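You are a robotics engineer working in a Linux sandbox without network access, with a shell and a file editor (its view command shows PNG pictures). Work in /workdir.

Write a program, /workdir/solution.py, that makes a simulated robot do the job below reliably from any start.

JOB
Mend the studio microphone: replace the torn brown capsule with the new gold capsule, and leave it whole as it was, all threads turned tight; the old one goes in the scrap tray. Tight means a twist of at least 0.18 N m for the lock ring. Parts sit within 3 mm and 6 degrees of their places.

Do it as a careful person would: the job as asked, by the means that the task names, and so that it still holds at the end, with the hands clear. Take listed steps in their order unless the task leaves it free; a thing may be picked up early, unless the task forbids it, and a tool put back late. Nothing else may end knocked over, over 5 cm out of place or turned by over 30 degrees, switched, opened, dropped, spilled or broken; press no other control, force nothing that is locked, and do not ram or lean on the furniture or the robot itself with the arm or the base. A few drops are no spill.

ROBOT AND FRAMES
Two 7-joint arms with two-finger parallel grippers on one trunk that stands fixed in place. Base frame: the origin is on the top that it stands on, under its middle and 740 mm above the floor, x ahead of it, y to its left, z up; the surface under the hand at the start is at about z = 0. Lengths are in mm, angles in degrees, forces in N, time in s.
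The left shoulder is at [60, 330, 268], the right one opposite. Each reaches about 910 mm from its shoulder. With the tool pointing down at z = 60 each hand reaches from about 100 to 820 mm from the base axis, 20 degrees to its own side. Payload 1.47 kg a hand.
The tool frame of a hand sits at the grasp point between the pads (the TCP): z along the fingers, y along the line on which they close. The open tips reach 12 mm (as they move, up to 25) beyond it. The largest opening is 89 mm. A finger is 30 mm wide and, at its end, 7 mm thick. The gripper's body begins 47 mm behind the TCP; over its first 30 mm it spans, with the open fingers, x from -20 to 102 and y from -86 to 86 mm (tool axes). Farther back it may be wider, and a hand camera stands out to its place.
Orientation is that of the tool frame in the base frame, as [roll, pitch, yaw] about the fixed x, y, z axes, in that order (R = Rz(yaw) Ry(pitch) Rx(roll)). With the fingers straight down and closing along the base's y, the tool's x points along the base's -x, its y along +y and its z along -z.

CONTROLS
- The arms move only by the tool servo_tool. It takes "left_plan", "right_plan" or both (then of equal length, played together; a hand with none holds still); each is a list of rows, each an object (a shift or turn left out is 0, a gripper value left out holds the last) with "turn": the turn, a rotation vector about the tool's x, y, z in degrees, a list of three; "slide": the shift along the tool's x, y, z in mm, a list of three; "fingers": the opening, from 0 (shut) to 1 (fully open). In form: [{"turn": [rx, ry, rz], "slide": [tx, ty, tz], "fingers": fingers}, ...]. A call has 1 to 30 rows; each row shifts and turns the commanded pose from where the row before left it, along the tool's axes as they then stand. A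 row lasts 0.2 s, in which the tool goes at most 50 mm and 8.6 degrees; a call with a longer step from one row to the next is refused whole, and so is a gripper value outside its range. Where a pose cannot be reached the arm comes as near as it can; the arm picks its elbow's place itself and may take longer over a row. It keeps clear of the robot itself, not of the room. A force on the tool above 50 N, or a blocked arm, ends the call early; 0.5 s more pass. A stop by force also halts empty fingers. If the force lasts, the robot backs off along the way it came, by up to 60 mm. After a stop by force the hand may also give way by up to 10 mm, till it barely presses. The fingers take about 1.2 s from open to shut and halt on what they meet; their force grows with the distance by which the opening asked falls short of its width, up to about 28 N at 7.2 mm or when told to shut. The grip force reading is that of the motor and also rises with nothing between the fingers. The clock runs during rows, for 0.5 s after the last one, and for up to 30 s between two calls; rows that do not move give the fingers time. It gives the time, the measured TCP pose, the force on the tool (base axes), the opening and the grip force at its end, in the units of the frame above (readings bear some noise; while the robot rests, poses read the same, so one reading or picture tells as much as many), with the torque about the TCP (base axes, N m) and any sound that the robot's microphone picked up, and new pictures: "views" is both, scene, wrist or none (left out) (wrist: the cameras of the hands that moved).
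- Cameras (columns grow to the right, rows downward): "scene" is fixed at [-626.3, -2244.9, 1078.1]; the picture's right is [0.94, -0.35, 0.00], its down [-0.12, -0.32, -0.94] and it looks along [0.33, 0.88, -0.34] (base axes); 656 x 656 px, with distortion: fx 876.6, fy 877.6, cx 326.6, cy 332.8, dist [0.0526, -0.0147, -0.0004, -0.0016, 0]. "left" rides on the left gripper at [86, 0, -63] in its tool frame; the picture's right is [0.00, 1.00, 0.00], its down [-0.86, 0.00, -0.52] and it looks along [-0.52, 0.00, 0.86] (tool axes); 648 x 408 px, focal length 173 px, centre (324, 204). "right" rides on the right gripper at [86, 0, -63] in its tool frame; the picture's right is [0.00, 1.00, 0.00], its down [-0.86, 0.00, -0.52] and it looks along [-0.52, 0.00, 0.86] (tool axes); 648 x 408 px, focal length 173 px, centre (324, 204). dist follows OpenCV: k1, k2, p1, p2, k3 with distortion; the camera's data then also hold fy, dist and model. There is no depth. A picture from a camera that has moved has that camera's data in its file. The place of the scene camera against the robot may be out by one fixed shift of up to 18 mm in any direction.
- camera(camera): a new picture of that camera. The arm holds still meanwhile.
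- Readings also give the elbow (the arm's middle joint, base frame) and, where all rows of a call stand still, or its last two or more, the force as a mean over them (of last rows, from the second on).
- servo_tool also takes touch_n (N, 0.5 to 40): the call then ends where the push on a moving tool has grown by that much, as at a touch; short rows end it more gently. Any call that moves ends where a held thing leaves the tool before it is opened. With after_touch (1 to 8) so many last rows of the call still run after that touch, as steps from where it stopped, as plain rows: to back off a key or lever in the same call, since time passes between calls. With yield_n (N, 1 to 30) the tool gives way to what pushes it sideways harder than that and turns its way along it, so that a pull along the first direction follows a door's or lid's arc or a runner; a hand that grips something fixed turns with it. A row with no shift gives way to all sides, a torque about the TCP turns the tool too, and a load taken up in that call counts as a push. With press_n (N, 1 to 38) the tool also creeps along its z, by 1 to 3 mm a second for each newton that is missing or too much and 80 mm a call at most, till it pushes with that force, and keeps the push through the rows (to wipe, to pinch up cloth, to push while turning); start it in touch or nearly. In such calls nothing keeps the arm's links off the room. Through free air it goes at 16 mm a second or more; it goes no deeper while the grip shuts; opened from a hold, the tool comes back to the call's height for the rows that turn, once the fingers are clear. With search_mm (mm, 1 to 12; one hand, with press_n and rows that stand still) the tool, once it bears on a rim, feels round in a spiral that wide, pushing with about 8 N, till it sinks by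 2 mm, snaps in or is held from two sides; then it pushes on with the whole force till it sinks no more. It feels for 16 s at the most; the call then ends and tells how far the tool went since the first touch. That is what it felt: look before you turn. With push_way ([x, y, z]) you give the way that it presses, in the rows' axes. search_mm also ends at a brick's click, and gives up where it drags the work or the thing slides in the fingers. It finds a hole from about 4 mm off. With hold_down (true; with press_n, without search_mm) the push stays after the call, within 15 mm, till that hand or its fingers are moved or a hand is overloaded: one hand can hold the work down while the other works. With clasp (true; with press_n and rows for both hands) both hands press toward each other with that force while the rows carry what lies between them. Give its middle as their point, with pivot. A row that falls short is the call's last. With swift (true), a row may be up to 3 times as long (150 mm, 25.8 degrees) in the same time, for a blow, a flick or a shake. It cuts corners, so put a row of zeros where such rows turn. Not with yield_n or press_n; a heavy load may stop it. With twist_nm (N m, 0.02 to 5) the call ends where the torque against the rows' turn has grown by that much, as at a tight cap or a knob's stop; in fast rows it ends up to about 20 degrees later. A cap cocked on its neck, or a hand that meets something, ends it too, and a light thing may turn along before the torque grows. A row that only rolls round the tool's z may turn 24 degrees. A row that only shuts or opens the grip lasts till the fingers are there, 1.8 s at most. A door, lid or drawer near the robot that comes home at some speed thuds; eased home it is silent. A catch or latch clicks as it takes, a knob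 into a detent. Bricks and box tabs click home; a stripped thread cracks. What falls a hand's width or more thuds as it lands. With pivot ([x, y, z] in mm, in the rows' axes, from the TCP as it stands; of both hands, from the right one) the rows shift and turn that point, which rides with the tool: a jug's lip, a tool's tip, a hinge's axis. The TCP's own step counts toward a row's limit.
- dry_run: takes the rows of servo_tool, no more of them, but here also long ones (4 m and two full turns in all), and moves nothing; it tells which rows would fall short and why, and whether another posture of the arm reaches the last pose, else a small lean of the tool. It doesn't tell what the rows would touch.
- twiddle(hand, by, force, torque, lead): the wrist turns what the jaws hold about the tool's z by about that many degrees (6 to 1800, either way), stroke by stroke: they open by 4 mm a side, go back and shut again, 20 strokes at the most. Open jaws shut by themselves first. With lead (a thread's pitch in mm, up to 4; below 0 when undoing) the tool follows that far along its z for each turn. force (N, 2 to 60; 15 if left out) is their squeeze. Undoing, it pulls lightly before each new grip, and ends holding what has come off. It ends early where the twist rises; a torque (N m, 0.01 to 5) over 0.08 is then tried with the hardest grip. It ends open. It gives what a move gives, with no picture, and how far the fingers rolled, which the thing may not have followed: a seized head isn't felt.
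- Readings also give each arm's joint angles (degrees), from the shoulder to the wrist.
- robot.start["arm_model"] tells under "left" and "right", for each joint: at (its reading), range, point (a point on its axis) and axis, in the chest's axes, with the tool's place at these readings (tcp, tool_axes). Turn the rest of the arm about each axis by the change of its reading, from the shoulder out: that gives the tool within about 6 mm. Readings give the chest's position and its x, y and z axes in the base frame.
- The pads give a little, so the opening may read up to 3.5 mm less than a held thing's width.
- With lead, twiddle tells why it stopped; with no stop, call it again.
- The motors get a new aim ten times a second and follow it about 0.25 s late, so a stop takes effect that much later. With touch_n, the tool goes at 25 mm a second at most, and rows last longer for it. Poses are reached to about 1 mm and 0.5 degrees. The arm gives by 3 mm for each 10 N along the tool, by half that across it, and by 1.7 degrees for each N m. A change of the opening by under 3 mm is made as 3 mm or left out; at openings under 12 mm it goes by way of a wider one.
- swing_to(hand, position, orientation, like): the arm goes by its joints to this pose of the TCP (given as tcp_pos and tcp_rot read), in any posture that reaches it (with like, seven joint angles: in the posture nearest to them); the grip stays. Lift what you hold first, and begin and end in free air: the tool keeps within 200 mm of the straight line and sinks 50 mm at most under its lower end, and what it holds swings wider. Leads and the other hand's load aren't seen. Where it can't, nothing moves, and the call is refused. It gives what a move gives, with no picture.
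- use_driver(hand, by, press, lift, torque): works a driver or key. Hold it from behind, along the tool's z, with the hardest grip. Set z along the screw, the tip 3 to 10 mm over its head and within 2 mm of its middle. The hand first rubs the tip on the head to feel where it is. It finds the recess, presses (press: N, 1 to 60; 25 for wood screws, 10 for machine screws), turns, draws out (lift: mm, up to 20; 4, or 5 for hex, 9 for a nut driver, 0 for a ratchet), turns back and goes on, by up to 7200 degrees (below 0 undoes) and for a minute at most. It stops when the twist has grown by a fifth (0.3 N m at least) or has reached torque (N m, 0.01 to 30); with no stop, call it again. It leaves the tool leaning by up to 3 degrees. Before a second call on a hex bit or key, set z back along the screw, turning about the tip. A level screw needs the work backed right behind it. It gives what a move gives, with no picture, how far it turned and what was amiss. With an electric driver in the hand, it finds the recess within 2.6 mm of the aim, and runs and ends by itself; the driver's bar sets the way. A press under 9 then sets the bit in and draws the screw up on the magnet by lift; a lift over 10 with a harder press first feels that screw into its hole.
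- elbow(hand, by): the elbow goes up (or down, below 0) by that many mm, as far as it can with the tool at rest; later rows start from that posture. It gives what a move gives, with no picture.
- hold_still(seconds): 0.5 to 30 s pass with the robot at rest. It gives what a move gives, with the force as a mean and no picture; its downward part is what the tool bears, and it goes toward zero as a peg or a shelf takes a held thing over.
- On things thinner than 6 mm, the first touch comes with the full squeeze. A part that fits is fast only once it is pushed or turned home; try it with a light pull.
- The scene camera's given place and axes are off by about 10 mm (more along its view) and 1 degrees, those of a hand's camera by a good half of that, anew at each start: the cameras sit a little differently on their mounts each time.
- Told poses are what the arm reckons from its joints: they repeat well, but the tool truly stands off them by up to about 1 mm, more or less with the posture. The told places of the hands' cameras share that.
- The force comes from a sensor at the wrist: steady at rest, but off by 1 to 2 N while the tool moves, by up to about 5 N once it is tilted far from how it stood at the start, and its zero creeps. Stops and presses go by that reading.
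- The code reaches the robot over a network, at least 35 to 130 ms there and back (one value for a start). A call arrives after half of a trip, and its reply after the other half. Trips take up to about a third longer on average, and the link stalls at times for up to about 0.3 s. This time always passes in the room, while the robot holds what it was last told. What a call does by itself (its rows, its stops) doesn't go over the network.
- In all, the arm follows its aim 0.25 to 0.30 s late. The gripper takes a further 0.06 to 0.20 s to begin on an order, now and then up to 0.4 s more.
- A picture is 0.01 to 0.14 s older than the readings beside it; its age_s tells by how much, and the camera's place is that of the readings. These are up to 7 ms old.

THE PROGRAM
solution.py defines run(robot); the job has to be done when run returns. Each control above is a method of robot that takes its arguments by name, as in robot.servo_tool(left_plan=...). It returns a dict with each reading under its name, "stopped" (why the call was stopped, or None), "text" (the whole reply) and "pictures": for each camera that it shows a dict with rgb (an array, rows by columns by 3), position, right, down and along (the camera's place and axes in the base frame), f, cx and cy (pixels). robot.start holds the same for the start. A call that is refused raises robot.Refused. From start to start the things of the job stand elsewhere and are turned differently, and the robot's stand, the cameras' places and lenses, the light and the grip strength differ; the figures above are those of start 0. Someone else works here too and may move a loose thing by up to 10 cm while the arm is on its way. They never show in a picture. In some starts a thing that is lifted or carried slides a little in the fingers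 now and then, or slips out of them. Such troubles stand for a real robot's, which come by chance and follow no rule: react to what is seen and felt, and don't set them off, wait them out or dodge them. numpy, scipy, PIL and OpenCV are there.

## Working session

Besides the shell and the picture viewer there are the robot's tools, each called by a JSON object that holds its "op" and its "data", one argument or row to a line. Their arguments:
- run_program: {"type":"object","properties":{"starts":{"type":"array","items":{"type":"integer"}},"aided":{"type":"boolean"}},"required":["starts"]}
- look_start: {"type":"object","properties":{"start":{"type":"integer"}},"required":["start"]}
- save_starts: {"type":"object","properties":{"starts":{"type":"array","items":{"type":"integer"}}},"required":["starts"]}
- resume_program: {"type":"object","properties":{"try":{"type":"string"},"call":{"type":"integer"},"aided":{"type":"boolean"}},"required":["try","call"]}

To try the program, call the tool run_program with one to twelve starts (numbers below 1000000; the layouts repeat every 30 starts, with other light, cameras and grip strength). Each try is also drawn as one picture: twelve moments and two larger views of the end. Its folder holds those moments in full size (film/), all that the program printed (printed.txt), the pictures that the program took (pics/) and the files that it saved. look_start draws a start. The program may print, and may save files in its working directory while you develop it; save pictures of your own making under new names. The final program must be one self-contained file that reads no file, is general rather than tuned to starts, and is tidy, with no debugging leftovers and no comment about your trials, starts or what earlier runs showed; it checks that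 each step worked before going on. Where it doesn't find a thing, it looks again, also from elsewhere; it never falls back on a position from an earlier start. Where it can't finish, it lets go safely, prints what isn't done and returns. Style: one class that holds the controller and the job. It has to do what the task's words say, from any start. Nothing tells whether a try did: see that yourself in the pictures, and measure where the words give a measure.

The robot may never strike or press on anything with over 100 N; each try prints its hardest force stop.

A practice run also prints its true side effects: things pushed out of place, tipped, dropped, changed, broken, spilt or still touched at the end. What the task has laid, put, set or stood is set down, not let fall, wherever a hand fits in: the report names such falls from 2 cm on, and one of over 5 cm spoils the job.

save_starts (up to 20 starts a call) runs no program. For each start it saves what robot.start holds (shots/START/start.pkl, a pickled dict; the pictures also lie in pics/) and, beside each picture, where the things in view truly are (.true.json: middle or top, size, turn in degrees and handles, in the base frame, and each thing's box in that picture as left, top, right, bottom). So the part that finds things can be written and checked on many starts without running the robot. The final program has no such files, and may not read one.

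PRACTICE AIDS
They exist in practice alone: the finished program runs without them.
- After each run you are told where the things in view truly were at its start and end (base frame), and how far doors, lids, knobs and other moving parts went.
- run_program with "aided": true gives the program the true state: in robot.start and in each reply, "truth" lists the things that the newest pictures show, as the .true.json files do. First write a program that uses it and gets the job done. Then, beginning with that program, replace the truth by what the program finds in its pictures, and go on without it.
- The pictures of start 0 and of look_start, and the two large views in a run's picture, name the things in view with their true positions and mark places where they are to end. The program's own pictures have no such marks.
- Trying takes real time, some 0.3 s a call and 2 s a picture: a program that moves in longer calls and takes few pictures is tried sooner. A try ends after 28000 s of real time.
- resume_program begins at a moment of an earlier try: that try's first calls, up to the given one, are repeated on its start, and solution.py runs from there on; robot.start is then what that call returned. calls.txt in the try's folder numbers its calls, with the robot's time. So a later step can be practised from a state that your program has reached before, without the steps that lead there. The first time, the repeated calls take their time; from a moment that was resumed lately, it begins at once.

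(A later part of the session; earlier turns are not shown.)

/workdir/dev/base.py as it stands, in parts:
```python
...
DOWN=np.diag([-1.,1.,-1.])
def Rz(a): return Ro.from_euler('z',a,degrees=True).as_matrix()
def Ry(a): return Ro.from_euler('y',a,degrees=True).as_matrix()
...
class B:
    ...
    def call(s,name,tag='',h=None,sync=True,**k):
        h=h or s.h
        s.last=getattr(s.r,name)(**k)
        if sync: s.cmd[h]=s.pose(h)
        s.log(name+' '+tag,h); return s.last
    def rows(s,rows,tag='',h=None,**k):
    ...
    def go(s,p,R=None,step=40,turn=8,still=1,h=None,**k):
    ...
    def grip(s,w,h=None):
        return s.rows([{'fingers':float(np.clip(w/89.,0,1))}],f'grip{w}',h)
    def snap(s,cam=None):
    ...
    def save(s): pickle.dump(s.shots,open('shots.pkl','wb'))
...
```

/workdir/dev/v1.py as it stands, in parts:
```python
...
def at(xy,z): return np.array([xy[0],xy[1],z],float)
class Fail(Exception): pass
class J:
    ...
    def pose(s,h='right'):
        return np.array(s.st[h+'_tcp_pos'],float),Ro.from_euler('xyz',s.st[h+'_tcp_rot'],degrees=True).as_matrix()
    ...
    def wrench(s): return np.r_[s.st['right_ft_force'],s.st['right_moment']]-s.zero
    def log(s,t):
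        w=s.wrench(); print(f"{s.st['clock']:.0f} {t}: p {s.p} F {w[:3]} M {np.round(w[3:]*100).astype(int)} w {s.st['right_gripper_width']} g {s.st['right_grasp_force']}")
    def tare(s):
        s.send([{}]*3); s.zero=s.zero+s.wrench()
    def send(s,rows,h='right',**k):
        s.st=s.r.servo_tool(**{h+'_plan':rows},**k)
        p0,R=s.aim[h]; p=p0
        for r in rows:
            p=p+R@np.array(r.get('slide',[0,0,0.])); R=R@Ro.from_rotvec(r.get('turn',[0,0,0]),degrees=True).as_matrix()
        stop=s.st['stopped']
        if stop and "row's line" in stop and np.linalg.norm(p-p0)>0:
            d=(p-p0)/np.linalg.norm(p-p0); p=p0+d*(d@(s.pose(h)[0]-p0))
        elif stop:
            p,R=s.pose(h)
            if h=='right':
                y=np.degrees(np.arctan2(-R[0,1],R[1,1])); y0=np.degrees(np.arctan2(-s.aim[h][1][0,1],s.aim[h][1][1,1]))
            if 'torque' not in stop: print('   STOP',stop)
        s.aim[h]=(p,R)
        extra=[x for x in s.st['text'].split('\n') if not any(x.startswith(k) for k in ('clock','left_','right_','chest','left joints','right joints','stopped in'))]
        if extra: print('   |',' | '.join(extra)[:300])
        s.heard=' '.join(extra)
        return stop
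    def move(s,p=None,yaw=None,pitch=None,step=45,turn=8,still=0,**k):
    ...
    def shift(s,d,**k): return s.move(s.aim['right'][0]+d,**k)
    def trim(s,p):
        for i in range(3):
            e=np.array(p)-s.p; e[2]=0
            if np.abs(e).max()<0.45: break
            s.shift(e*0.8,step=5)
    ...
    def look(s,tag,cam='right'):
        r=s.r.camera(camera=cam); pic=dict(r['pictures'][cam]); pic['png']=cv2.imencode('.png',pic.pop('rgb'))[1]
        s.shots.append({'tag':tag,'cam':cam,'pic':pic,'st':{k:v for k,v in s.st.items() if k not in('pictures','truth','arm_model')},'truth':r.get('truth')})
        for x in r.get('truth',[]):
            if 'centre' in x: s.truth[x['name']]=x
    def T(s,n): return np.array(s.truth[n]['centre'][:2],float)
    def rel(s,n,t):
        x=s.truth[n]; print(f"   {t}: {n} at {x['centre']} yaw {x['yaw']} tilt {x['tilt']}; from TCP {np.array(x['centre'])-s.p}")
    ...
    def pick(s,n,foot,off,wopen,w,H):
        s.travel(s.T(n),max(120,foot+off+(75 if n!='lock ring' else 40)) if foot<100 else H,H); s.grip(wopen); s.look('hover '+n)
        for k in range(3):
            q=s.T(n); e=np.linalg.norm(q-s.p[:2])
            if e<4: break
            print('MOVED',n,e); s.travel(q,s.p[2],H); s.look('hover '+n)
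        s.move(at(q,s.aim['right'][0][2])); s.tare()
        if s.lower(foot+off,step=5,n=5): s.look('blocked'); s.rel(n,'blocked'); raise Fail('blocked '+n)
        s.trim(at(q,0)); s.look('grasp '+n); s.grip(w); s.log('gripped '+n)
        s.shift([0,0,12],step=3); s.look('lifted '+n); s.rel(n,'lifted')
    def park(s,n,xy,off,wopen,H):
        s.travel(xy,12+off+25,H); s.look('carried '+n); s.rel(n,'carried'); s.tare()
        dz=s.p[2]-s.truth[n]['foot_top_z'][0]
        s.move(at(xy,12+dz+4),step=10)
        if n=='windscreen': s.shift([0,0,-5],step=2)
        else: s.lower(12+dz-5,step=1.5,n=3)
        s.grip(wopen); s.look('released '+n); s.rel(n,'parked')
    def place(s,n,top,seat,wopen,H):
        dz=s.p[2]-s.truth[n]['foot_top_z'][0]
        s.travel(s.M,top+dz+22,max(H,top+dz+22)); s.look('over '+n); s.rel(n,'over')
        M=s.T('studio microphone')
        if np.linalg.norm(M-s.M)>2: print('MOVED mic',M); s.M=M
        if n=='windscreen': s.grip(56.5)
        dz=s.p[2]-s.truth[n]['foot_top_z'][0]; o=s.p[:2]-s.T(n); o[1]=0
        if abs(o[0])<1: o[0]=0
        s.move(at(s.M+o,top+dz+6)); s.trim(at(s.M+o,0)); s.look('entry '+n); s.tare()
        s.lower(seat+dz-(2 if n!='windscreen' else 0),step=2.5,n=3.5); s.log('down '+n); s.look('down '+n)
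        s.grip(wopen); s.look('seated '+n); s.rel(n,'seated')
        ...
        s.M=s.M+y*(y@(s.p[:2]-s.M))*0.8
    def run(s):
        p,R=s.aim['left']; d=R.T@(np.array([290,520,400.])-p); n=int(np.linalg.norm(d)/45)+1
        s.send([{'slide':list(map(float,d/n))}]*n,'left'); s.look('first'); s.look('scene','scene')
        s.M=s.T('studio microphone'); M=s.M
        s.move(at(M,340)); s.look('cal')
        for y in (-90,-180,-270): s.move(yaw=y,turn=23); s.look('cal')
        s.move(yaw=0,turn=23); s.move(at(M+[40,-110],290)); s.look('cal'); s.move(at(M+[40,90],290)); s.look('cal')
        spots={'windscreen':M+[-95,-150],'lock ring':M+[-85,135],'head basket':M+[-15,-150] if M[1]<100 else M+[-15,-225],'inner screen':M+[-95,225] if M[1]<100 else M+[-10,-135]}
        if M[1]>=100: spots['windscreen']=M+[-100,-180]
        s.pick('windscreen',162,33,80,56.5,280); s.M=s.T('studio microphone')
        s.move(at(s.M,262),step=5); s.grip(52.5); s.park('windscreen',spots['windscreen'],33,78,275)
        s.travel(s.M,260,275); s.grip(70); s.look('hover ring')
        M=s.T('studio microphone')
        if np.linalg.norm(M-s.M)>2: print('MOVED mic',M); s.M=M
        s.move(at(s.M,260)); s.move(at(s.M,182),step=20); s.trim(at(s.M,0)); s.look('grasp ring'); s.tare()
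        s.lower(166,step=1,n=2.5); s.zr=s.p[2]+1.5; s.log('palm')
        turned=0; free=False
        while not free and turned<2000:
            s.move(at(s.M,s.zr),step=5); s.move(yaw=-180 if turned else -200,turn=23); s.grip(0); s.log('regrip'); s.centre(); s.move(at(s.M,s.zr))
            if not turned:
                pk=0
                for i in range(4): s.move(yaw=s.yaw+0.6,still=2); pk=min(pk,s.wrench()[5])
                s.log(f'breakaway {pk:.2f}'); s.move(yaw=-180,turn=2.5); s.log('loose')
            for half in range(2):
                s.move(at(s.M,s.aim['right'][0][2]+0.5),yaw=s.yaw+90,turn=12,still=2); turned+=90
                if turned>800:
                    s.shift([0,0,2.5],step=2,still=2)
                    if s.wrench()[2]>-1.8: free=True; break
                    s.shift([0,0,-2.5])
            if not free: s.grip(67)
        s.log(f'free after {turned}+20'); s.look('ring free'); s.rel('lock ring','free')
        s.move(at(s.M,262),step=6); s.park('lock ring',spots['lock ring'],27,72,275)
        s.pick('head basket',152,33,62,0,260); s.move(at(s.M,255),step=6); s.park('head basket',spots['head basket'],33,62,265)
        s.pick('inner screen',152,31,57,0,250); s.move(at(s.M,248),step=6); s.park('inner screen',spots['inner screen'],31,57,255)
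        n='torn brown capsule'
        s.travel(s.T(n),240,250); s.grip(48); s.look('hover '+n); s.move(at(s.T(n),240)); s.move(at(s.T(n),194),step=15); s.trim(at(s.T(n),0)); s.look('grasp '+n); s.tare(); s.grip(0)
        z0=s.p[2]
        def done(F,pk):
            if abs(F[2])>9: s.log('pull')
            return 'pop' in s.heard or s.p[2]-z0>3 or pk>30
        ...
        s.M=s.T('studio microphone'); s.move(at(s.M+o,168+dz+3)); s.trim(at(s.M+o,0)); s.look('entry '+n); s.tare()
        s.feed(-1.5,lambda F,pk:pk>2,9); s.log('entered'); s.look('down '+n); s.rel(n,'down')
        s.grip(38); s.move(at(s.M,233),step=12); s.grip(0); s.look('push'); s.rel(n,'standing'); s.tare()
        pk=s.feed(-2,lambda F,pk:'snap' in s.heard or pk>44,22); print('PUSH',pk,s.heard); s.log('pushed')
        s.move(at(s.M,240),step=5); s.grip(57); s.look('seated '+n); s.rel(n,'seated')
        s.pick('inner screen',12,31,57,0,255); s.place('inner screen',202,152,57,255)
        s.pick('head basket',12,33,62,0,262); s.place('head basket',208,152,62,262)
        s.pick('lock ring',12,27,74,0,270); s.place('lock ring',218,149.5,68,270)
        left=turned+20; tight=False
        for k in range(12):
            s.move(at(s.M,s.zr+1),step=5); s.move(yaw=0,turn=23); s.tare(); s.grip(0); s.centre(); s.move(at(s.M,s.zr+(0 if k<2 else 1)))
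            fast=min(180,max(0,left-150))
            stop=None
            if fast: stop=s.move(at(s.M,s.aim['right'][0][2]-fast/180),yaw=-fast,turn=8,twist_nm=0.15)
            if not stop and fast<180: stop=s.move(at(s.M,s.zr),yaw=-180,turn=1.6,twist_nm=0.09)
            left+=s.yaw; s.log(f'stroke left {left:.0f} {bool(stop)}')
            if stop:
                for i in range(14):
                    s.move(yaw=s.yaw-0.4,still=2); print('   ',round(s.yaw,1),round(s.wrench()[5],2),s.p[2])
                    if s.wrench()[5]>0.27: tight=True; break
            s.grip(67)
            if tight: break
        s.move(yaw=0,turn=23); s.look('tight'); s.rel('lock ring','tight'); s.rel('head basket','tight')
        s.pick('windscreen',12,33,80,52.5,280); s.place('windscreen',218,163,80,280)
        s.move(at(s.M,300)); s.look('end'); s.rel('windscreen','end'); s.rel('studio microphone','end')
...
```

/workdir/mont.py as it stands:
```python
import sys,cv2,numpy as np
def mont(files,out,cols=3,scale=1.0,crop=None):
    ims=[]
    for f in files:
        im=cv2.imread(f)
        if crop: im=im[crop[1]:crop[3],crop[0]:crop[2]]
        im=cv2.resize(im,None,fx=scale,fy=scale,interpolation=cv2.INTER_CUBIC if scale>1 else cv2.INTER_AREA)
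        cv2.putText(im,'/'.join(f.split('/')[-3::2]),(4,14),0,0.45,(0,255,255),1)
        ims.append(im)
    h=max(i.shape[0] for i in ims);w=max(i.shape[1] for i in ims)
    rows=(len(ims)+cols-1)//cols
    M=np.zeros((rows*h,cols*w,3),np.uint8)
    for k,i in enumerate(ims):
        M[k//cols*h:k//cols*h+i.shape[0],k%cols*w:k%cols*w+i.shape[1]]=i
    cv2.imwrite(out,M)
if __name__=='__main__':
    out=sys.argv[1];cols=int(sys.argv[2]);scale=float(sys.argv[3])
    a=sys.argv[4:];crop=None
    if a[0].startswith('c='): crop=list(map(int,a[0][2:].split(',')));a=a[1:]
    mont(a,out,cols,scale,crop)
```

```bash
cd /workdir; d=$(ls -d runs/* | tail -1); echo $d; sed -e 's/\[ */[/g' -e 's/  */ /g' $d/printed.txt | head -95 | cut -c1-130
```

```text
runs/018_start0
30 gripped windscreen: p [305.3 80.2 195.2] F [-0.3 -0.7 0.6] M [-2 -6 0] w 55.8 g 2.2
 lifted: windscreen at [305.0, 80.0, 210.0] yaw -90.0 tilt 1; from TCP [-0.1 -0.1 3.6]
 carried: windscreen at [213.0, -71.0, 59.0] yaw -94.0 tilt 6; from TCP [2.7 -0.3 -11.3]
 parked: windscreen at [210.0, -71.0, 49.0] yaw -94.0 tilt 0; from TCP [-0.4 -0.6 -13. ]
58 touch: p [305.5 80.6 171.1] F [-0.9 -1.3 4.1] M [2 1 0] w 69.4 g 0.1
58 palm: p [305.4 80.4 171.2] F [-0.4 -0.6 1.2] M [1 0 0] w 69.4 g 0.0
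64 regrip: p [306.1 79.4 172.9] F [0.1 -0.1 0.4] M [0 4 1] w 56.9 g 27.5
69 breakaway -0.17: p [306.4 79.3 173. ] F [0.5 0. 0.4] M [1 5 -13] w 56.6 g 25.9
71 loose: p [305.7 79.6 173.2] F [2.1 3.1 0.3] M [-7 4 -3] w 55.8 g 24.7
83 regrip: p [305.2 79.7 173.4] F [-2.2 0.6 0.7] M [7 8 -2] w 56.2 g 26.2
96 regrip: p [305.9 79.3 174.3] F [1.6 3.5 0.1] M [-7 5 1] w 56.2 g 27.4
109 regrip: p [305.2 79.3 174.2] F [1.5 3.3 0.1] M [-7 6 0] w 56.2 g 27.4
121 regrip: p [305.4 79.1 174.9] F [1.6 3.1 0.2] M [-6 6 1] w 56.2 g 26.6
138 regrip: p [305.9 78.9 175.4] F [1.8 3. 0.4] M [-3 10 2] w 56.2 g 26.9
148 free after 1080+20: p [305. 78.4 178.5] F [-1.9 1.8 -0.3] M [4 10 -1] w 56.2 g 26.8
 free: lock ring at [305.0, 79.0, 159.0] yaw -74.0 tilt 0; from TCP [0. 0.6 -19.5]
 carried: lock ring at [221.0, 215.0, 47.0] yaw -74.0 tilt 0; from TCP [1. 0.3 -19.7]
162 touch: p [220.8 214. 39.7] F [-0.1 -0.1 3. ] M [-3 8 1] w 56.2 g 27.2
 parked: lock ring at [221.0, 214.0, 20.0] yaw -74.0 tilt 0; from TCP [0.2 0. -19.7]
177 gripped head basket: p [306.2 78.4 185.5] F [0.1 0. 0.3] M [1 2 0] w 41.7 g 27.7
 lifted: head basket at [306.0, 79.0, 197.0] yaw -90.0 tilt 0; from TCP [-0.2 0.6 -0.3]
 carried: head basket at [291.0, -70.0, 70.0] yaw -90.0 tilt 0; from TCP [0.1 0.4 -0.3]
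190 touch: p [291.4 -70.1 45.7] F [-1.8 -0.9 6. ] M [-17 2 -1] w 41.7 g 28.0
 parked: head basket at [291.0, -70.0, 45.0] yaw -90.0 tilt 0; from TCP [0.4 -0.1 -0.6]
208 gripped inner screen: p [305.4 78.8 182.5] F [-0.2 0.1 0.1] M [-2 -1 0] w 36.7 g 27.5
 lifted: inner screen at [306.0, 79.0, 192.0] yaw -90.0 tilt 0; from TCP [0.5 -0.4 -2.5]
 | right hand out of reach, approached as far as the arm can: row 1 (row 1: the arm would meet the other arm; short by 31.0 mm and
 carried: inner screen at [210.0, 305.0, 246.0] yaw -90.0 tilt 0; from TCP [-0.3 0.5 -2. ]
 | right hand out of reach, approached as far as the arm can: row 1 (row 1: the arm would meet the other arm; short by 6.0 mm and 
 | heard: thud
 parked: inner screen at [210.0, 305.0, 40.0] yaw -90.0 tilt 0; from TCP [-0.4 0.7 -207.4]
 | right hand out of reach, approached as far as the arm can: row 2 (row 2: the arm is stretched; short by 8.0 mm and 0.0 degrees)
PULL 0.2 
 pulled: torn brown capsule at [305.0, 79.0, 181.0] yaw -90.0 tilt 0; from TCP [0.1 -0.2 -89.8]
 pulled: studio microphone at [305.0, 79.0, 90.0] yaw -90.0 tilt 0; from TCP [0.1 -0.2 -180.8]
FAIL no pop
```

```bash
cd /workdir && cat > dev/e15.py <<'E'
def run(robot):
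    b=B(robot)
    try:
        b.go([330,-40,300],DOWN); b.grip(70)
        R=Rz(-90)@Ry(-70)@DOWN
        b.call('swing_to',h='left',hand='left',position=[330,150,400],orientation=list(map(float,Ro.from_matrix(R).as_euler('xyz',degrees=True))))
        b.snap('left')
        b.go([330,-40,300],Rz(-90)@DOWN); b.snap('left')
        b.grip(45); b.snap('left')
        r=robot.dry_run(right_plan=[{'slide':[0,0,1000]}]); print(r)
        r=robot.dry_run(right_plan=[{'slide':[0,0,10]},{'slide':[0,20,10]}]); print(r)
    finally: b.save()
E
cat dev/base.py dev/e15.py > solution.py; python mont.py v/b.png 4 0.6 shots/{0,1,2,3,5,13,15,24}/pics/000_scene.png
```

```text
(no output)
```

{"op": "run_program", "data": {
  "starts": [0],
  "aided": true
}}

```text
start 0: the program ran to its end; ended at 13 s after 10 calls; force stops 0; side effects: none; picture: runs/019_start0/film.png
truly, at the start (base frame, mm): windscreen middle [305.0, 80.0, 199.0], turned -90.0 degrees; new gold capsule middle [325.0, 210.0, 44.0], turned -90.0 degrees; lock ring middle [305.0, 80.0, 151.0], turned -90.0 degrees; mic scrap top [380.0, -110.0, 16.0], turned -90.0 degrees; microphone leaflet middle [571.0, 282.0, 133.0], turned -88.0 degrees; studio microphone middle [305.0, 80.0, 90.0], turned -90.0 degrees; scrap tray middle [380.0, -110.0, 23.0], turned -90.0 degrees; microphone board middle [305.0, 80.0, 16.0], turned -90.0 degrees
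truly, at the end (base frame, mm): windscreen middle [305.0, 80.0, 199.0], turned -90.0 degrees; lock ring middle [305.0, 80.0, 151.0], turned -90.0 degrees; mic scrap top [380.0, -110.0, 16.0], turned -90.0 degrees; studio microphone middle [305.0, 80.0, 90.0], turned -90.0 degrees; scrap tray middle [380.0, -110.0, 23.0], turned -90.0 degrees; microphone board middle [305.0, 80.0, 16.0], turned -90.0 degrees; microphone leaflet middle [571.0, 282.0, 133.0], turned -88.0 degrees; orange t-shirt middle [306.0, -385.0, 36.0], its own corners (two of the hem, then the upper outer ends) [[310.0, -464.0, 5.0], [302.0, -392.0, 5.0], [404.0, -336.0, 5.0], [229.0, -440.0, 5.0]], the middle of its top edge [328.0, -301.0, 9.0], 20% lying open; shirt basket middle [315.0, -388.0, 45.0], turned 0.0 degrees
0], 'yaw': -90.0, 'tilt': 0, 'foot_top_z': [12.0, 168.0]}, {'name': 'scrap tray', 'centre': [380.0, -110.0, 23.0], 'size': [100.0, 85.0, 22.0], 'yaw': -90.0, 'tilt': 0, 'foot_top_z': [12.0, 34.0]}, {'name': 'microphone board', 'centre': [305.0, 80.0, 16.0], 'size': [520.0, 280.0, 31.0], 'yaw': -90.0, 'tilt': 0, 'foot_top_z': [0.0, 31.0]}, {'name': 'microphone leaflet', 'centre': [571.0, 282.0, 133.0], 'size': [420.0, 193.0, 265.0], 'yaw': -88.0, 'tilt': 0, 'foot_top_z': [0.0, 265.0]}, {'name': 'orange t-shirt', 'centre': [306.0, -385.0, 36.0], 'corners': [[423.0, -338.0, 12.0], [340.0, -286.0, 6.0], [206.0, -456.0, 8.0], [255.0, -486.0, 8.0]], 'top_z': 115.0, 'own_corners': [[310.0, -464.0, 5.0], [302.0, -392.0, 5.0], [404.0, -336.0, 5.0], [229.0, -440.0, 5.0]], 'lies_open': 0.2, 'neck': [328.0, -301.0, 9.0]}, {'name': 'shirt basket', 'centre': [315.0, -388.0, 45.0], 'size': [310.0, 250.0, 90.0], 'yaw': 0.0, 'tilt': 0, 'foot_top_z': [0.0, 90.0]}], 'pictures': {}}
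{'stopped': None, 'text': 'every row is in reach', 'every row is in reach': '', 'truth': [{'name': 'windscreen', 'centre': [305.0, 80.0, 199.0], 'size': [58.0, 58.0, 73.0], 'yaw': -90.0, 'tilt': 0, 'foot_top_z': [162.0, 235.0]}, {'name': 'lock ring', 'centre': [305.0, 80.0, 151.0], 'size': [58.0, 58.0, 16.0], 'yaw': -90.0, 'tilt': 0, 'foot_top_z': [143.0, 159.0]}, {'name': 'mic scrap', 'top': [380.0, -110.0, 16.0], 'size': [94.0, 79.0], 'yaw': -90.0}, {'name': 'studio microphone', 'centre': [305.0, 80.0, 90.0], 'size': [120.0, 120.0, 156.0], 'yaw': -90.0, 'tilt': 0, 'foot_top_z': [12.0, 168.0]}, {'name': 'scrap tray', 'centre': [380.0, -110.0, 23.0], 'size': [100.0, 85.0, 22.0], 'yaw': -90.0, 'tilt': 0, 'foot_top_z': [12.0, 34.0]}, {'name': 'microphone board', 'centre': [305.0, 80.0, 16.0], 'size': [520.0, 280.0, 31.0], 'yaw': -90.0, 'tilt': 0, 'foot_top_z': [0.0, 31.0]}, {'name': 'microphone leaflet', 'centre': [571.0, 282.0, 133.0], 'size': [420.0, 193.0, 265.0], 'yaw': -88.0, 'tilt': 0, 'foot_top_z': [0.0, 265.0]}, {'name': 'orange t-shirt', 'centre': [306.0, -385.0, 36.0], 'corners': [[423.0, -338.0, 12.0], [340.0, -286.0, 6.0], [206.0, -456.0, 8.0], [255.0, -486.0, 8.0]], 'top_z': 115.0, 'own_corners': [[310.0, -464.0, 5.0], [302.0, -392.0, 5.0], [404.0, -336.0, 5.0], [229.0, -440.0, 5.0]], 'lies_open': 0.2, 'neck': [328.0, -301.0, 9.0]}, {'name': 'shirt basket', 'centre': [315.0, -388.0, 45.0], 'size': [310.0, 250.0, 90.0], 'yaw': 0.0, 'tilt': 0, 'foot_top_z': [0.0, 90.0]}], 'pictures': {}}
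```

```bash
cd /workdir && python - <<'E'
import pickle,cv2,numpy as np
S=pickle.load(open('runs/019_start0/shots.pkl','rb'))
out=[]
for k,s in enumerate(S):
    p=s['pic']; T=np.array(s['last']['right_tcp_pos'])
    u,v=np.meshgrid(np.arange(-130,130,.5),np.arange(260,-40,-.5))
    P=T+np.stack([u,0*u,v],-1)-p['position']
    d=P@p['along']; mx=(p['cx']+p['f']*(P@p['right'])/d).astype('f4'); my=(p['cy']+p['f']*(P@p['down'])/d).astype('f4')
    im=cv2.remap((255*(p['rgb'][...,::-1]/255.)**0.6).astype('u1'),mx,my,cv2.INTER_CUBIC)
    for g in range(-120,130,20):
        cv2.line(im,((g+130)*2,0),((g+130)*2,600),(0,255,255) if g==0 else (0,120,120),1); cv2.putText(im,str(g),((g+130)*2-10,595),0,.35,(255,255,255))
    for g in range(-20,260,20):
        cv2.line(im,(0,(260-g)*2),(520,(260-g)*2),(0,255,255) if g==0 else (0,120,120),1); cv2.putText(im,str(g),(2,(260-g)*2-2),0,.35,(255,255,255))
    out.append(im)
cv2.imwrite('v/a.png',np.hstack(out))
E
```

```text
(no output)
```

View /workdir/v/a.png

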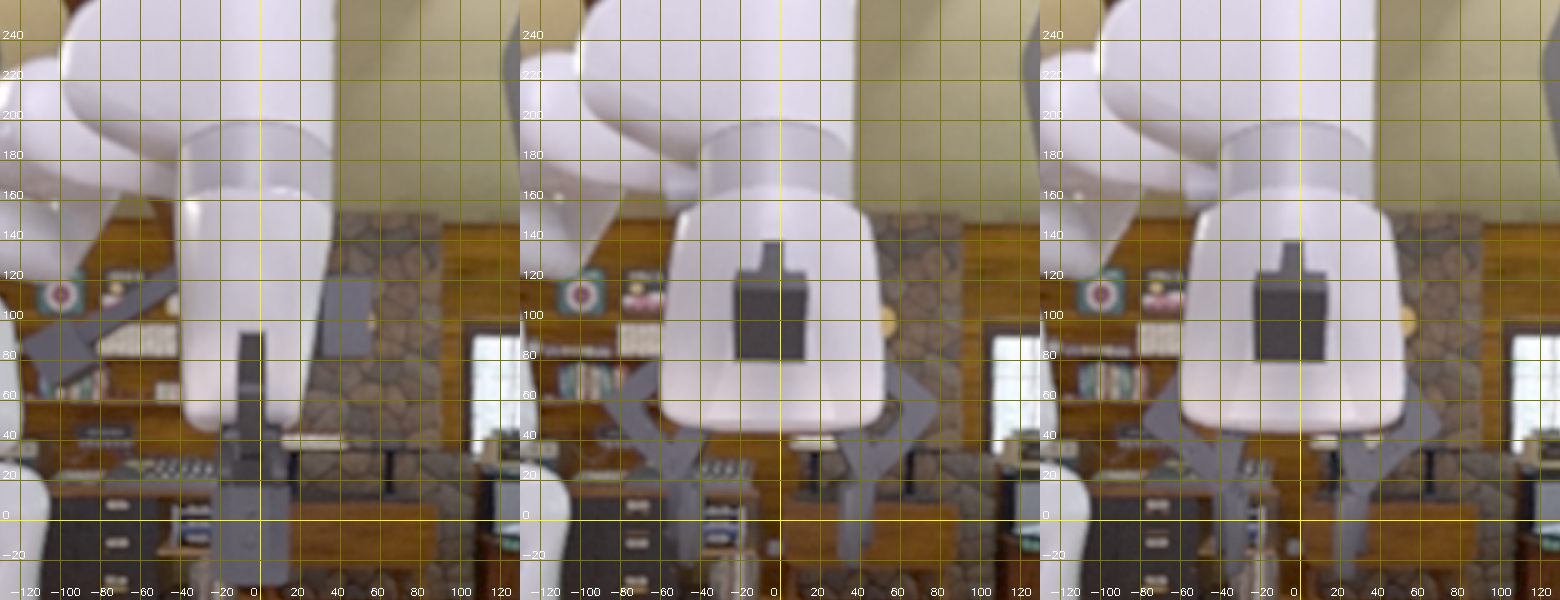

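View /workdir/v/b.png

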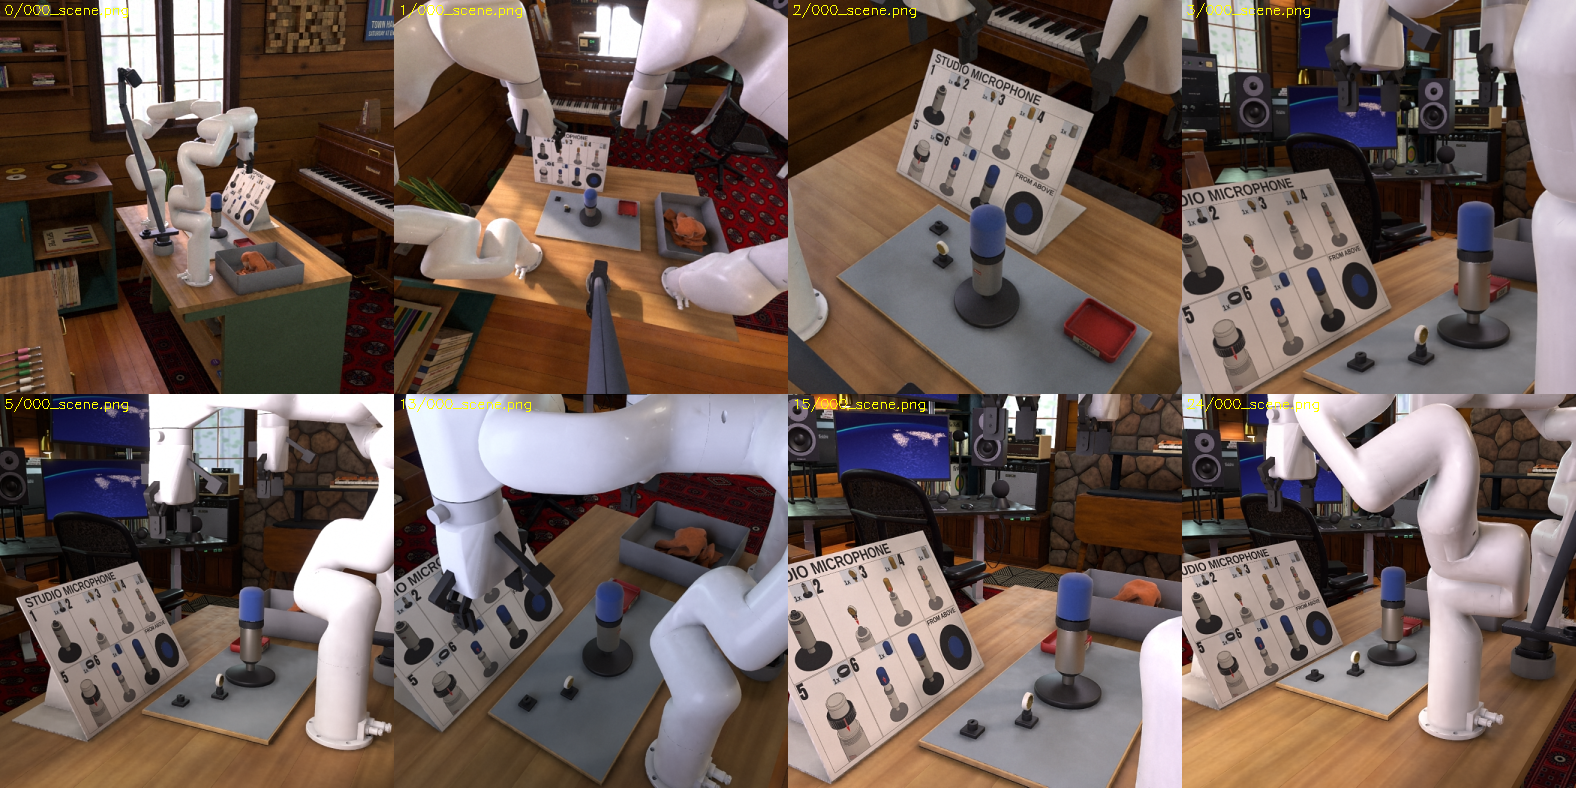

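```bash
cd /workdir && python - <<'E'
s=open('dev/v1.py').read()
s=s.replace("""        elif stop:
            p,R=s.pose(h)
            if h=='right':
                y=np.degrees(np.arctan2(-R[0,1],R[1,1])); y0=np.degrees(np.arctan2(-s.aim[h][1][0,1],s.aim[h][1][1,1]))
            if 'torque' not in stop: print('   STOP',stop)
""","""        elif stop:
            p,R=s.pose(h)
            if 'torque' not in stop: print('   STOP',stop)
        elif 'out of reach' in s.st['text']:
            print(s.st['text'][:300]); raise Fail('reach')
""")
s=s.replace("""    def run(s):
        p,R=s.aim['left']; d=R.T@(np.array([290,520,400.])-p); n=int(np.linalg.norm(d)/45)+1
        s.send([{'slide':list(map(float,d/n))}]*n,'left'); s.look('first'); s.look('scene','scene')
""","""    def hand(s,w):
        B=[(-16,16,w/2+13,-23),(-16,16,w/2+48,18),(-27,37,57,47),(37,112,20,56),(-62,-27,22,78),(-50,50,55,110)]
        P=[]
        for x0,x1,y,z in B:
            X,Y=np.meshgrid(np.linspace(x0,x1,int((x1-x0)/12)+2),np.linspace(-y,y,int(y/6)+2)); P.append(np.c_[X.ravel(),Y.ravel(),-z+0*X.ravel()])
        return np.vstack(P)
    def clear(s,p,R,w,obs):
        P=p+s.hand(w)@R.T
        return min(np.maximum(np.linalg.norm(P[:,:2]-q,axis=1)-r,P[:,2]-top).min() for q,r,top in obs)
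    def plan(s):
        M=s.M; T=s.T('scrap tray'); C=s.T('new gold capsule')
        obs=[(M,29,235),(M,60,28),(T+[0,15],50,34),(T-[0,15],50,34),(C,18,65),(M+[75,200],18,31)]; hands=[(at(C,57),48)]
        spots={}
        for n,r,h,z,w in(('windscreen',29,73,45,80),('lock ring',29,16,39,74),('head basket',25,66,45,62),('inner screen',19,56,43,57)):
            best=None
            for dx in np.arange(-100,101,20.):
                for dy in np.arange(-220,221,20.):
                    q=M+[dx,dy]; d=np.linalg.norm(q-[60,-330])
                    if not 240<d<660 or np.linalg.norm(q-[60,330])<215: continue
                    c=min([s.clear(at(q,z),DOWN,w,obs)]+[s.clear(a,DOWN,b,[(q,r,12+h)]) for a,b in hands]+[np.linalg.norm(q-o)-r-ro for o,ro,_ in obs])
                    sc=min(c,26)-0.02*np.hypot(dx,dy)
                    if best is None or sc>best[0]: best=(sc,q,c)
            spots[n]=best[1]; obs.append((best[1],r,12+h)); hands.append((at(best[1],z),w)); print(n,best[1]-M,round(best[2]))
        return spots
    def run(s):
        p,R=s.aim['left']; S=np.array([60,330,0.]); v=p-S; a=np.degrees(np.arctan2(v[1],v[0])); n=int((65-a)/8)+1; rows=[]
        for i in range(n):
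            Q=Ro.from_euler('z',(65-a)/n,degrees=True).as_matrix(); v1=Q@v
            rows.append({'slide':list(map(float,R.T@(v1-v))),'turn':list(map(float,R.T@[0,0,(65-a)/n]))}); v=v1; R=Q@R
        s.send(rows,'left'); s.look('first'); s.look('scene','scene')
""")
a=s.index("        spots={'windscreen'"); b=s.index("        s.pick('windscreen',162")
s=s[:a]+"        spots=s.plan()\n"+s[b:]
s=s.replace("s.move(at(s.M,262),step=5); s.grip(52.5); s.park(","s.move(at(s.M,262),step=5); s.look('off'); s.rel('windscreen','off'); s.grip(52.5); s.look('tightened'); s.rel('windscreen','tightened'); s.park(")
s=s.replace("""s.trim(at(q,0)); s.look('grasp '+n); s.grip(w); s.log""","""s.trim(at(q,0)); s.look('grasp '+n); s.grip(w)
        for k in range(4):
            if w<56 or 56.3<=s.st['right_gripper_width']<=57.3: break
            w+=56.8-s.st['right_gripper_width']; s.log('retry'); s.grip(62); s.grip(w)
        s.log""").replace("s.pick('windscreen',162,33,80,56.5,280)","s.pick('windscreen',162,33,80,56.9,280)").replace("s.grip(56.5)","s.grip(56.9); s.log('relaxed')")
a=s.index("        turned=0; free=False"); b=s.index("        s.log(f'free after")
s=s[:a]+"""        turned=0; free=False
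        while not free and turned<2000:
            s.move(at(s.M,s.zr),yaw=-270,turn=23); s.grip(0); s.log('regrip')
            if not turned:
                pk=0
                for i in range(3): s.move(yaw=s.yaw+0.8,still=2); pk=min(pk,s.wrench()[5])
                s.move(yaw=-260,turn=2); s.log(f'breakaway {pk:.2f}')
            for part in ([270] if turned<800 else [90,90,90]):
                turned+=part; y=-270+(turned-1)%270+1
                s.move(at(s.M,s.zr+(y+270)/180),yaw=y,turn=15)
                if turned>800:
                    s.shift([0,0,2.5],step=3,still=2)
                    if s.wrench()[2]>-1.8: free=True; break
                    s.shift([0,0,-2.5])
            if not free: s.grip(67)
"""+s[b:]
s=s.replace("s.move(at(s.M,262),step=6); s.park('lock ring'","s.move(at(s.M,262),step=8); s.move(yaw=0,turn=23); s.park('lock ring'")
a=s.index("        left=turned+20"); b=s.index("            left+=s.yaw")
s=s[:a]+"""        left=turned; tight=False
        for k in range(12):
            s.move(at(s.M,s.zr+1.5),step=5); s.move(yaw=0,turn=23); s.tare(); s.grip(0)
            if k==0: s.shift([0,0,-1])
            fast=min(270,max(0,left-130))
            stop=None
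            if fast: stop=s.move(at(s.M,s.aim['right'][0][2]-fast/180),yaw=-fast,turn=14,twist_nm=0.15)
            if not stop and fast<270: stop=s.move(at(s.M,s.zr),yaw=-270,turn=1.6,twist_nm=0.09)
"""+s[b:]
s=s.replace("print('   ',round(s.yaw,1),round(s.wrench()[5],2),s.p[2])","print('  ',round(s.yaw,1),round(s.wrench()[5],2),s.p[2],end=';')")
open('dev/v1.py','w').write(s)
E
cp dev/v1.py solution.py
```

```text
(no output)
```

{"op": "run_program", "data": {
  "starts": [1,2,5,15],
  "aided": true
}}

```text
start 1: the program crashed; ended at 196 s after 150 calls; force stops 0; side effects: none; picture: runs/020_start1/film.png
truly, at the start (base frame, mm): windscreen middle [305.0, 80.0, 199.0], turned -90.0 degrees; new gold capsule middle [325.0, 210.0, 44.0], turned -90.0 degrees; lock ring middle [305.0, 80.0, 151.0], turned -90.0 degrees; mic scrap top [380.0, -110.0, 16.0], turned -90.0 degrees; studio microphone middle [305.0, 80.0, 90.0], turned -90.0 degrees; scrap tray middle [380.0, -110.0, 23.0], turned -90.0 degrees; microphone leaflet middle [583.0, 242.0, 133.0], turned -92.0 degrees
truly, at the end (base frame, mm): inner screen middle [285.0, -100.0, 40.0], turned -90.0 degrees; head basket middle [405.0, 159.0, 45.0], turned -90.0 degrees; windscreen middle [203.0, 0.0, 49.0], turned -90.0 degrees; new gold capsule middle [325.0, 210.0, 44.0], turned -90.0 degrees; lock ring middle [206.0, 160.0, 20.0], turned -180.0 degrees; torn brown capsule middle [305.0, 80.0, 181.0], turned -90.0 degrees; mic scrap top [380.0, -110.0, 16.0], turned -90.0 degrees; scrap tray middle [380.0, -110.0, 23.0], turned -90.0 degrees; studio microphone middle [305.0, 80.0, 90.0], turned -90.0 degrees; microphone board middle [305.0, 80.0, 16.0],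 turned -90.0 degrees; orange t-shirt middle [306.0, -385.0, 36.0], its own corners (two of the hem, then the upper outer ends) [[310.0, -464.0, 5.0], [302.0, -392.0, 5.0], [404.0, -336.0, 5.0], [229.0, -440.0, 5.0]], the middle of its top edge [328.0, -301.0, 9.0], 20% lying open; shirt basket middle [315.0, -388.0, 45.0], turned 0.0 degrees; microphone leaflet middle [583.0, 242.0, 133.0], turned -92.0 degrees
d: head basket at [305.0, 80.0, 197.0] yaw -90.0 tilt 0; from TCP [-0.2  0.5  0.3]
   | head pan, tilt: [9.0, 57.7]
   | head pan, tilt: [9.0, 57.7]
   | head pan, tilt: [9.0, 57.7]
   | head pan, tilt: [9.0, 57.7]
   carried: head basket at [405.0, 161.0, 70.0] yaw -90.0 tilt 0; from TCP [-0.2  0.3 -0.5]
   | head pan, tilt: [9.0, 57.7]
   | head pan, tilt: [9.0, 57.7]
   | head pan, tilt: [9.0, 57.7]
   | head pan, tilt: [9.0, 57.7]
168 touch: p [405.1 160.6  44.9] F [-0.9  0.8  3.5] M [-10  -1  -2] w 41.6 g 27.0
   | head pan, tilt: [9.0, 57.7]
   | head pan, tilt: [9.0, 57.7]
   parked: head basket at [405.0, 159.0, 45.0] yaw -90.0 tilt 0; from TCP [-0.3 -0.4  0. ]
   | head pan, tilt: [9.0, 57.7]
   | head pan, tilt: [9.0, 57.7]
   | head pan, tilt: [9.0, 57.7]
   | head pan, tilt: [9.0, 57.7]
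   | head pan, tilt: [9.0, 57.7]
   | head pan, tilt: [9.0, 57.7]
   | head pan, tilt: [9.0, 57.7]
   | head pan, tilt: [9.0, 57.7]
181 gripped inner screen: p [305.1  80.4 182.9] F [-0.1  0.4  0.1] M [-4 -3  1] w 36.8 g 28.2
   | head pan, tilt: [9.0, 57.7]
   lifted: inner screen at [305.0, 80.0, 192.0] yaw -90.0 tilt 0; from TCP [-0.4 -0.1 -2.8]
   | head pan, tilt: [9.0, 57.7]
   | head pan, tilt: [9.0, 57.7]
   | head pan, tilt: [9.0, 57.7]
   | head pan, tilt: [9.0, 57.7]
   carried: inner screen at [284.0, -99.0, 66.0] yaw -90.0 tilt 0; from TCP [-0.3  0.4 -2.5]
   | head pan, tilt: [9.0, 57.7]
   | head pan, tilt: [9.0, 57.7]
   | head pan, tilt: [9.0, 57.7]
   | head pan, tilt: [9.0, 57.7]
194 touch: p [ 284.7 -100.1   42.6] F [-3.5 -0.8  7. ] M [-16   6  -4] w 36.8 g 27.9
   | head pan, tilt: [9.0, 57.7]
   | head pan, tilt: [9.0, 57.7]
   parked: inner screen at [285.0, -100.0, 40.0] yaw -90.0 tilt 0; from TCP [ 0.2  0.  -2.5]
Traceback (most recent call last):
  File "solution.py", line 241, in run
    try: j.run()
         ~~~~~^^
  File "solution.py", line 199, in run
    s.travel(s.T(n),240,250); s.grip(48); s.look('hover '+n); s.move(at(s.T(n),240)); s.move(at(s.T(n),194),step=15); s.trim(at(s.T(n),0)); s.look('grasp '+n); s.tare(); s.grip(0)
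             ~~~^^^
  File "solution.py", line 71, in T
    def T(s,n): return np.array(s.truth[n]['centre'][:2],float)
                                ~~~~~~~^^^
KeyError: 'torn brown capsule'

start 2: the program crashed; ended at 171 s after 124 calls; force stops 0; side effects: none; picture: runs/020_start2/film.png
truly, at the start (base frame, mm): windscreen middle [305.0, 80.0, 199.0], turned -90.0 degrees; new gold capsule middle [325.0, 210.0, 44.0], turned -90.0 degrees; lock ring middle [305.0, 80.0, 151.0], turned -90.0 degrees; mic scrap top [380.0, -110.0, 16.0], turned -90.0 degrees; studio microphone middle [305.0, 80.0, 90.0], turned -90.0 degrees; scrap tray middle [380.0, -110.0, 23.0], turned -90.0 degrees; microphone leaflet middle [564.0, 296.0, 133.0], turned -91.0 degrees
truly, at the end (base frame, mm): inner screen middle [305.0, 80.0, 180.0], turned -90.0 degrees; head basket middle [405.0, 159.0, 45.0], turned -90.0 degrees; windscreen middle [206.0, -1.0, 49.0], turned -91.0 degrees; new gold capsule middle [325.0, 210.0, 44.0], turned -90.0 degrees; lock ring middle [206.0, 160.0, 20.0], turned -179.0 degrees; mic scrap top [380.0, -110.0, 16.0], turned -90.0 degrees; studio microphone middle [305.0, 80.0, 90.0], turned -90.0 degrees; microphone board middle [305.0, 80.0, 16.0], turned -90.0 degrees; microphone leaflet middle [564.0, 296.0, 133.0], turned -91.0 degrees; scrap tray middle [380.0, -110.0, 23.0], turned -90.0 degrees
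6.2]
   parked: windscreen at [205.0, -1.0, 49.0] yaw -91.0 tilt 0; from TCP [-0.9 -0.2 -5.4]
60 touch: p [305.5  80.  171.2] F [-0.9 -1.9  3.6] M [11  3  1] w 69.6 g 0.0
61 palm: p [305.4  79.9 171.2] F [-0.3 -1.   0.8] M [6 1 1] w 69.6 g 0.0
66 regrip: p [304.6  79.7 172.6] F [-3.3 -0.9  1. ] M [ 7 -4 -4] w 57.6 g 27.2
71 breakaway -0.18: p [304.7  79.7 172.7] F [-0.9  0.4  0. ] M [ 1 -3 -4] w 57.6 g 27.6
82 regrip: p [304.9  79.8 172.9] F [-1.7  1.7  0. ] M [ 3  3 -4] w 57.6 g 27.0
93 regrip: p [304.6  79.7 173.9] F [-0.3 -0.2  0.3] M [2 0 0] w 57.6 g 27.2
105 regrip: p [305.   79.9 174.5] F [-0.4 -0.2  0.5] M [ 4 -3 -1] w 57.6 g 26.8
124 regrip: p [304.9  79.6 174.7] F [-2.6 -2.1  1.4] M [ 1 -9 -1] w 57.6 g 27.7
127 free after 1170+20: p [305.1  79.5 178. ] F [ 0.3 -0.1 -0.3] M [3 2 0] w 57.6 g 27.3
   free: lock ring at [305.0, 79.0, 160.0] yaw 1.0 tilt 0; from TCP [ -0.1  -0.5 -18. ]
   carried: lock ring at [206.0, 160.0, 48.0] yaw -179.0 tilt 0; from TCP [  0.6  -0.6 -18.1]
141 touch: p [205.9 160.2  38.2] F [-0.5 -1.6  4.9] M [2 1 1] w 57.6 g 26.9
   parked: lock ring at [206.0, 160.0, 20.0] yaw -179.0 tilt 0; from TCP [  0.6   0.3 -18.1]
155 gripped head basket: p [305.2  80.1 185.2] F [-0.1  0.   0.2] M [-1 -1  0] w 41.6 g 27.0
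   lifted: head basket at [305.0, 80.0, 197.0] yaw -90.0 tilt 0; from TCP [ 0.   0.  -0.2]
   carried: head basket at [405.0, 160.0, 70.0] yaw -90.0 tilt 0; from TCP [-0.6 -0.6 -1. ]
168 touch: p [405.7 160.   45.3] F [-0.3 -0.7  3.8] M [-3  7  2] w 41.6 g 26.5
   parked: head basket at [405.0, 159.0, 45.0] yaw -90.0 tilt 0; from TCP [-0.2 -0.4 -0.2]
Traceback (most recent call last):
  File "solution.py", line 241, in run
    try: j.run()
         ~~~~~^^
  File "solution.py", line 197, in run
    s.pick('inner screen',152,31,57,0,250); s.move(at(s.M,248),step=6); s.park('inner screen',spots['inner screen'],31,57,255)
    ~~~~~~^^^^^^^^^^^^^^^^^^^^^^^^^^^^^^^^
  File "solution.py", line 103, in pick
    s.travel(s.T(n),max(120,foot+off+(75 if n!='lock ring' else 40)) if foot<100 else H,H); s.grip(wopen); s.look('hover '+n)
             ~~~^^^
  File "solution.py", line 71, in T
    def T(s,n): return np.array(s.truth[n]['centre'][:2],float)
                                ~~~~~~~^^^
KeyError: 'inner screen'

start 5: the program crashed; ended at 214 s after 152 calls; force stops 0; side effects: none; picture: runs/020_start5/film.png
truly, at the start (base frame, mm): windscreen middle [305.0, 180.0, 199.0], turned -90.0 degrees; new gold capsule middle [325.0, 310.0, 44.0], turned -90.0 degrees; lock ring middle [305.0, 180.0, 151.0], turned -90.0 degrees; mic scrap top [380.0, -10.0, 16.0], turned -90.0 degrees; microphone leaflet middle [574.0, 371.0, 133.0], turned -89.0 degrees; studio microphone middle [305.0, 180.0, 90.0], turned -90.0 degrees; scrap tray middle [380.0, -10.0, 23.0], turned -90.0 degrees
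truly, at the end (base frame, mm): inner screen middle [204.0, -40.0, 40.0], turned -90.0 degrees; head basket middle [404.0, 120.0, 45.0], turned -90.0 degrees; windscreen middle [206.0, 101.0, 49.0], turned -90.0 degrees; new gold capsule middle [325.0, 310.0, 44.0], turned -90.0 degrees; lock ring middle [264.0, -20.0, 20.0], turned -179.0 degrees; torn brown capsule middle [305.0, 180.0, 181.0], turned -90.0 degrees; mic scrap top [380.0, -10.0, 16.0], turned -90.0 degrees; scrap tray middle [380.0, -10.0, 23.0], turned -90.0 degrees; studio microphone middle [305.0, 180.0, 90.0], turned -90.0 degrees; microphone board middle [305.0, 180.0, 16.0], turned -90.0 degrees; orange t-shirt middle [306.0, -285.0, 36.0], its own corners (two of the hem, then the upper outer ends) [[310.0, -364.0, 5.0], [302.0, -292.0, 5.0], [404.0, -236.0, 5.0], [229.0, -340.0, 5.0]], the middle of its top edge [329.0, -201.0, 9.0], 20% lying open; shirt basket middle [315.0, -288.0, 45.0], turned 0.0 degrees
w 57.6 g 27.4
76 breakaway -0.19: p [305.2 180.4 173. ] F [0.2 0.  0.2] M [ 0  1 -4] w 57.6 g 27.6
88 regrip: p [305.5 180.2 173.4] F [ 0.3 -0.4  0.1] M [ 5  3 -3] w 57.6 g 27.0
98 regrip: p [305.4 180.4 173.6] F [ 0.3 -0.6  0.2] M [ 6  3 -1] w 57.6 g 27.6
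112 regrip: p [305.3 180.  173.9] F [ 0.1 -0.2  0.1] M [-1  2 -1] w 57.6 g 27.9
133 regrip: p [305.3 180.4 174.7] F [ 0.2 -0.3  0.1] M [2 4 0] w 57.6 g 27.4
136 free after 1170+20: p [305.2 180.3 178.7] F [ 0.1 -0.1 -0.7] M [ 2  1 -2] w 57.6 g 27.2
   free: lock ring at [305.0, 180.0, 160.0] yaw 1.0 tilt 0; from TCP [ -0.2  -0.3 -18.7]
   carried: lock ring at [264.0, -20.0, 47.0] yaw -180.0 tilt 0; from TCP [ -0.8  -0.4 -18.6]
152 touch: p [264.4 -19.6  38.1] F [-0.9 -2.4  5. ] M [15  2  4] w 57.6 g 26.8
   parked: lock ring at [264.0, -20.0, 20.0] yaw -179.0 tilt 0; from TCP [ -0.4  -0.4 -18.2]
167 gripped head basket: p [305.2 180.3 184.8] F [-0.1  0.2  0.2] M [-7  1  0] w 41.6 g 27.9
   lifted: head basket at [305.0, 180.0, 197.0] yaw -90.0 tilt 0; from TCP [ 0.3 -0.1  0.2]
   carried: head basket at [404.0, 121.0, 70.0] yaw -90.0 tilt 0; from TCP [-0.9 -0.2 -0.8]
181 touch: p [405.  120.3  44.7] F [-0.1 -0.1  3. ] M [-2  5  2] w 41.6 g 28.3
   parked: head basket at [404.0, 120.0, 45.0] yaw -90.0 tilt 0; from TCP [-0.3  0.2  0.2]
197 gripped inner screen: p [305.4 180.2 183.2] F [-0.2  0.1  0.2] M [-1 -2  0] w 36.7 g 27.8
   lifted: inner screen at [304.0, 180.0, 192.0] yaw -90.0 tilt 0; from TCP [-1.  -0.5 -2.9]
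   carried: inner screen at [203.0, -40.0, 65.0] yaw -90.0 tilt 0; from TCP [-0.8  0.2 -3.1]
211 touch: p [204.8 -39.4  43. ] F [-0.4 -1.5  4.7] M [-10   8   0] w 36.7 g 27.3
   parked: inner screen at [204.0, -40.0, 40.0] yaw -90.0 tilt 0; from TCP [-0.8 -0.6 -3. ]
Traceback (most recent call last):
  File "solution.py", line 241, in run
    try: j.run()
         ~~~~~^^
  File "solution.py", line 199, in run
    s.travel(s.T(n),240,250); s.grip(48); s.look('hover '+n); s.move(at(s.T(n),240)); s.move(at(s.T(n),194),step=15); s.trim(at(s.T(n),0)); s.look('grasp '+n); s.tare(); s.grip(0)
             ~~~^^^
  File "solution.py", line 71, in T
    def T(s,n): return np.array(s.truth[n]['centre'][:2],float)
                                ~~~~~~~^^^
KeyError: 'torn brown capsule'

start 15: the program crashed; ended at 0 s after 1 calls; force stops 0; side effects: none; picture: runs/020_start15/film.png
truly, at the start (base frame, mm): windscreen middle [305.0, -20.0, 199.0], turned -90.0 degrees; new gold capsule middle [325.0, 110.0, 44.0], turned -90.0 degrees; lock ring middle [305.0, -20.0, 151.0], turned -90.0 degrees; mic scrap top [380.0, -210.0, 16.0], turned -90.0 degrees; studio microphone middle [305.0, -20.0, 90.0], turned -90.0 degrees; scrap tray middle [380.0, -210.0, 23.0], turned -90.0 degrees; microphone leaflet middle [589.0, 160.0, 133.0], turned -90.0 degrees
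truly, at the end (base frame, mm): windscreen middle [305.0, -20.0, 199.0], turned -90.0 degrees; new gold capsule middle [325.0, 110.0, 44.0], turned -90.0 degrees; lock ring middle [305.0, -20.0, 151.0], turned -90.0 degrees; mic scrap top [380.0, -210.0, 16.0], turned -90.0 degrees; studio microphone middle [305.0, -20.0, 90.0], turned -90.0 degrees; scrap tray middle [380.0, -210.0, 23.0], turned -90.0 degrees; microphone leaflet middle [589.0, 160.0, 133.0], turned -90.0 degrees
Traceback (most recent call last):
  File "solution.py", line 241, in run
    try: j.run()
         ~~~~~^^
  File "solution.py", line 166, in run
    s.send(rows,'left'); s.look('first'); s.look('scene','scene')
    ~~~~~~^^^^^^^^^^^^^
  File "solution.py", line 22, in send
    s.st=s.r.servo_tool(**{h+'_plan':rows},**k)
         ~~~~~~~~~~~~~~^^^^^^^^^^^^^^^^^^^^^^^^
Refused: row 1 steps farther than a row can; nothing moved
```

```bash
cd /workdir; ls -d runs/* | tail -4
```

```text
runs/020_start1
runs/020_start15
runs/020_start2
runs/020_start5
```

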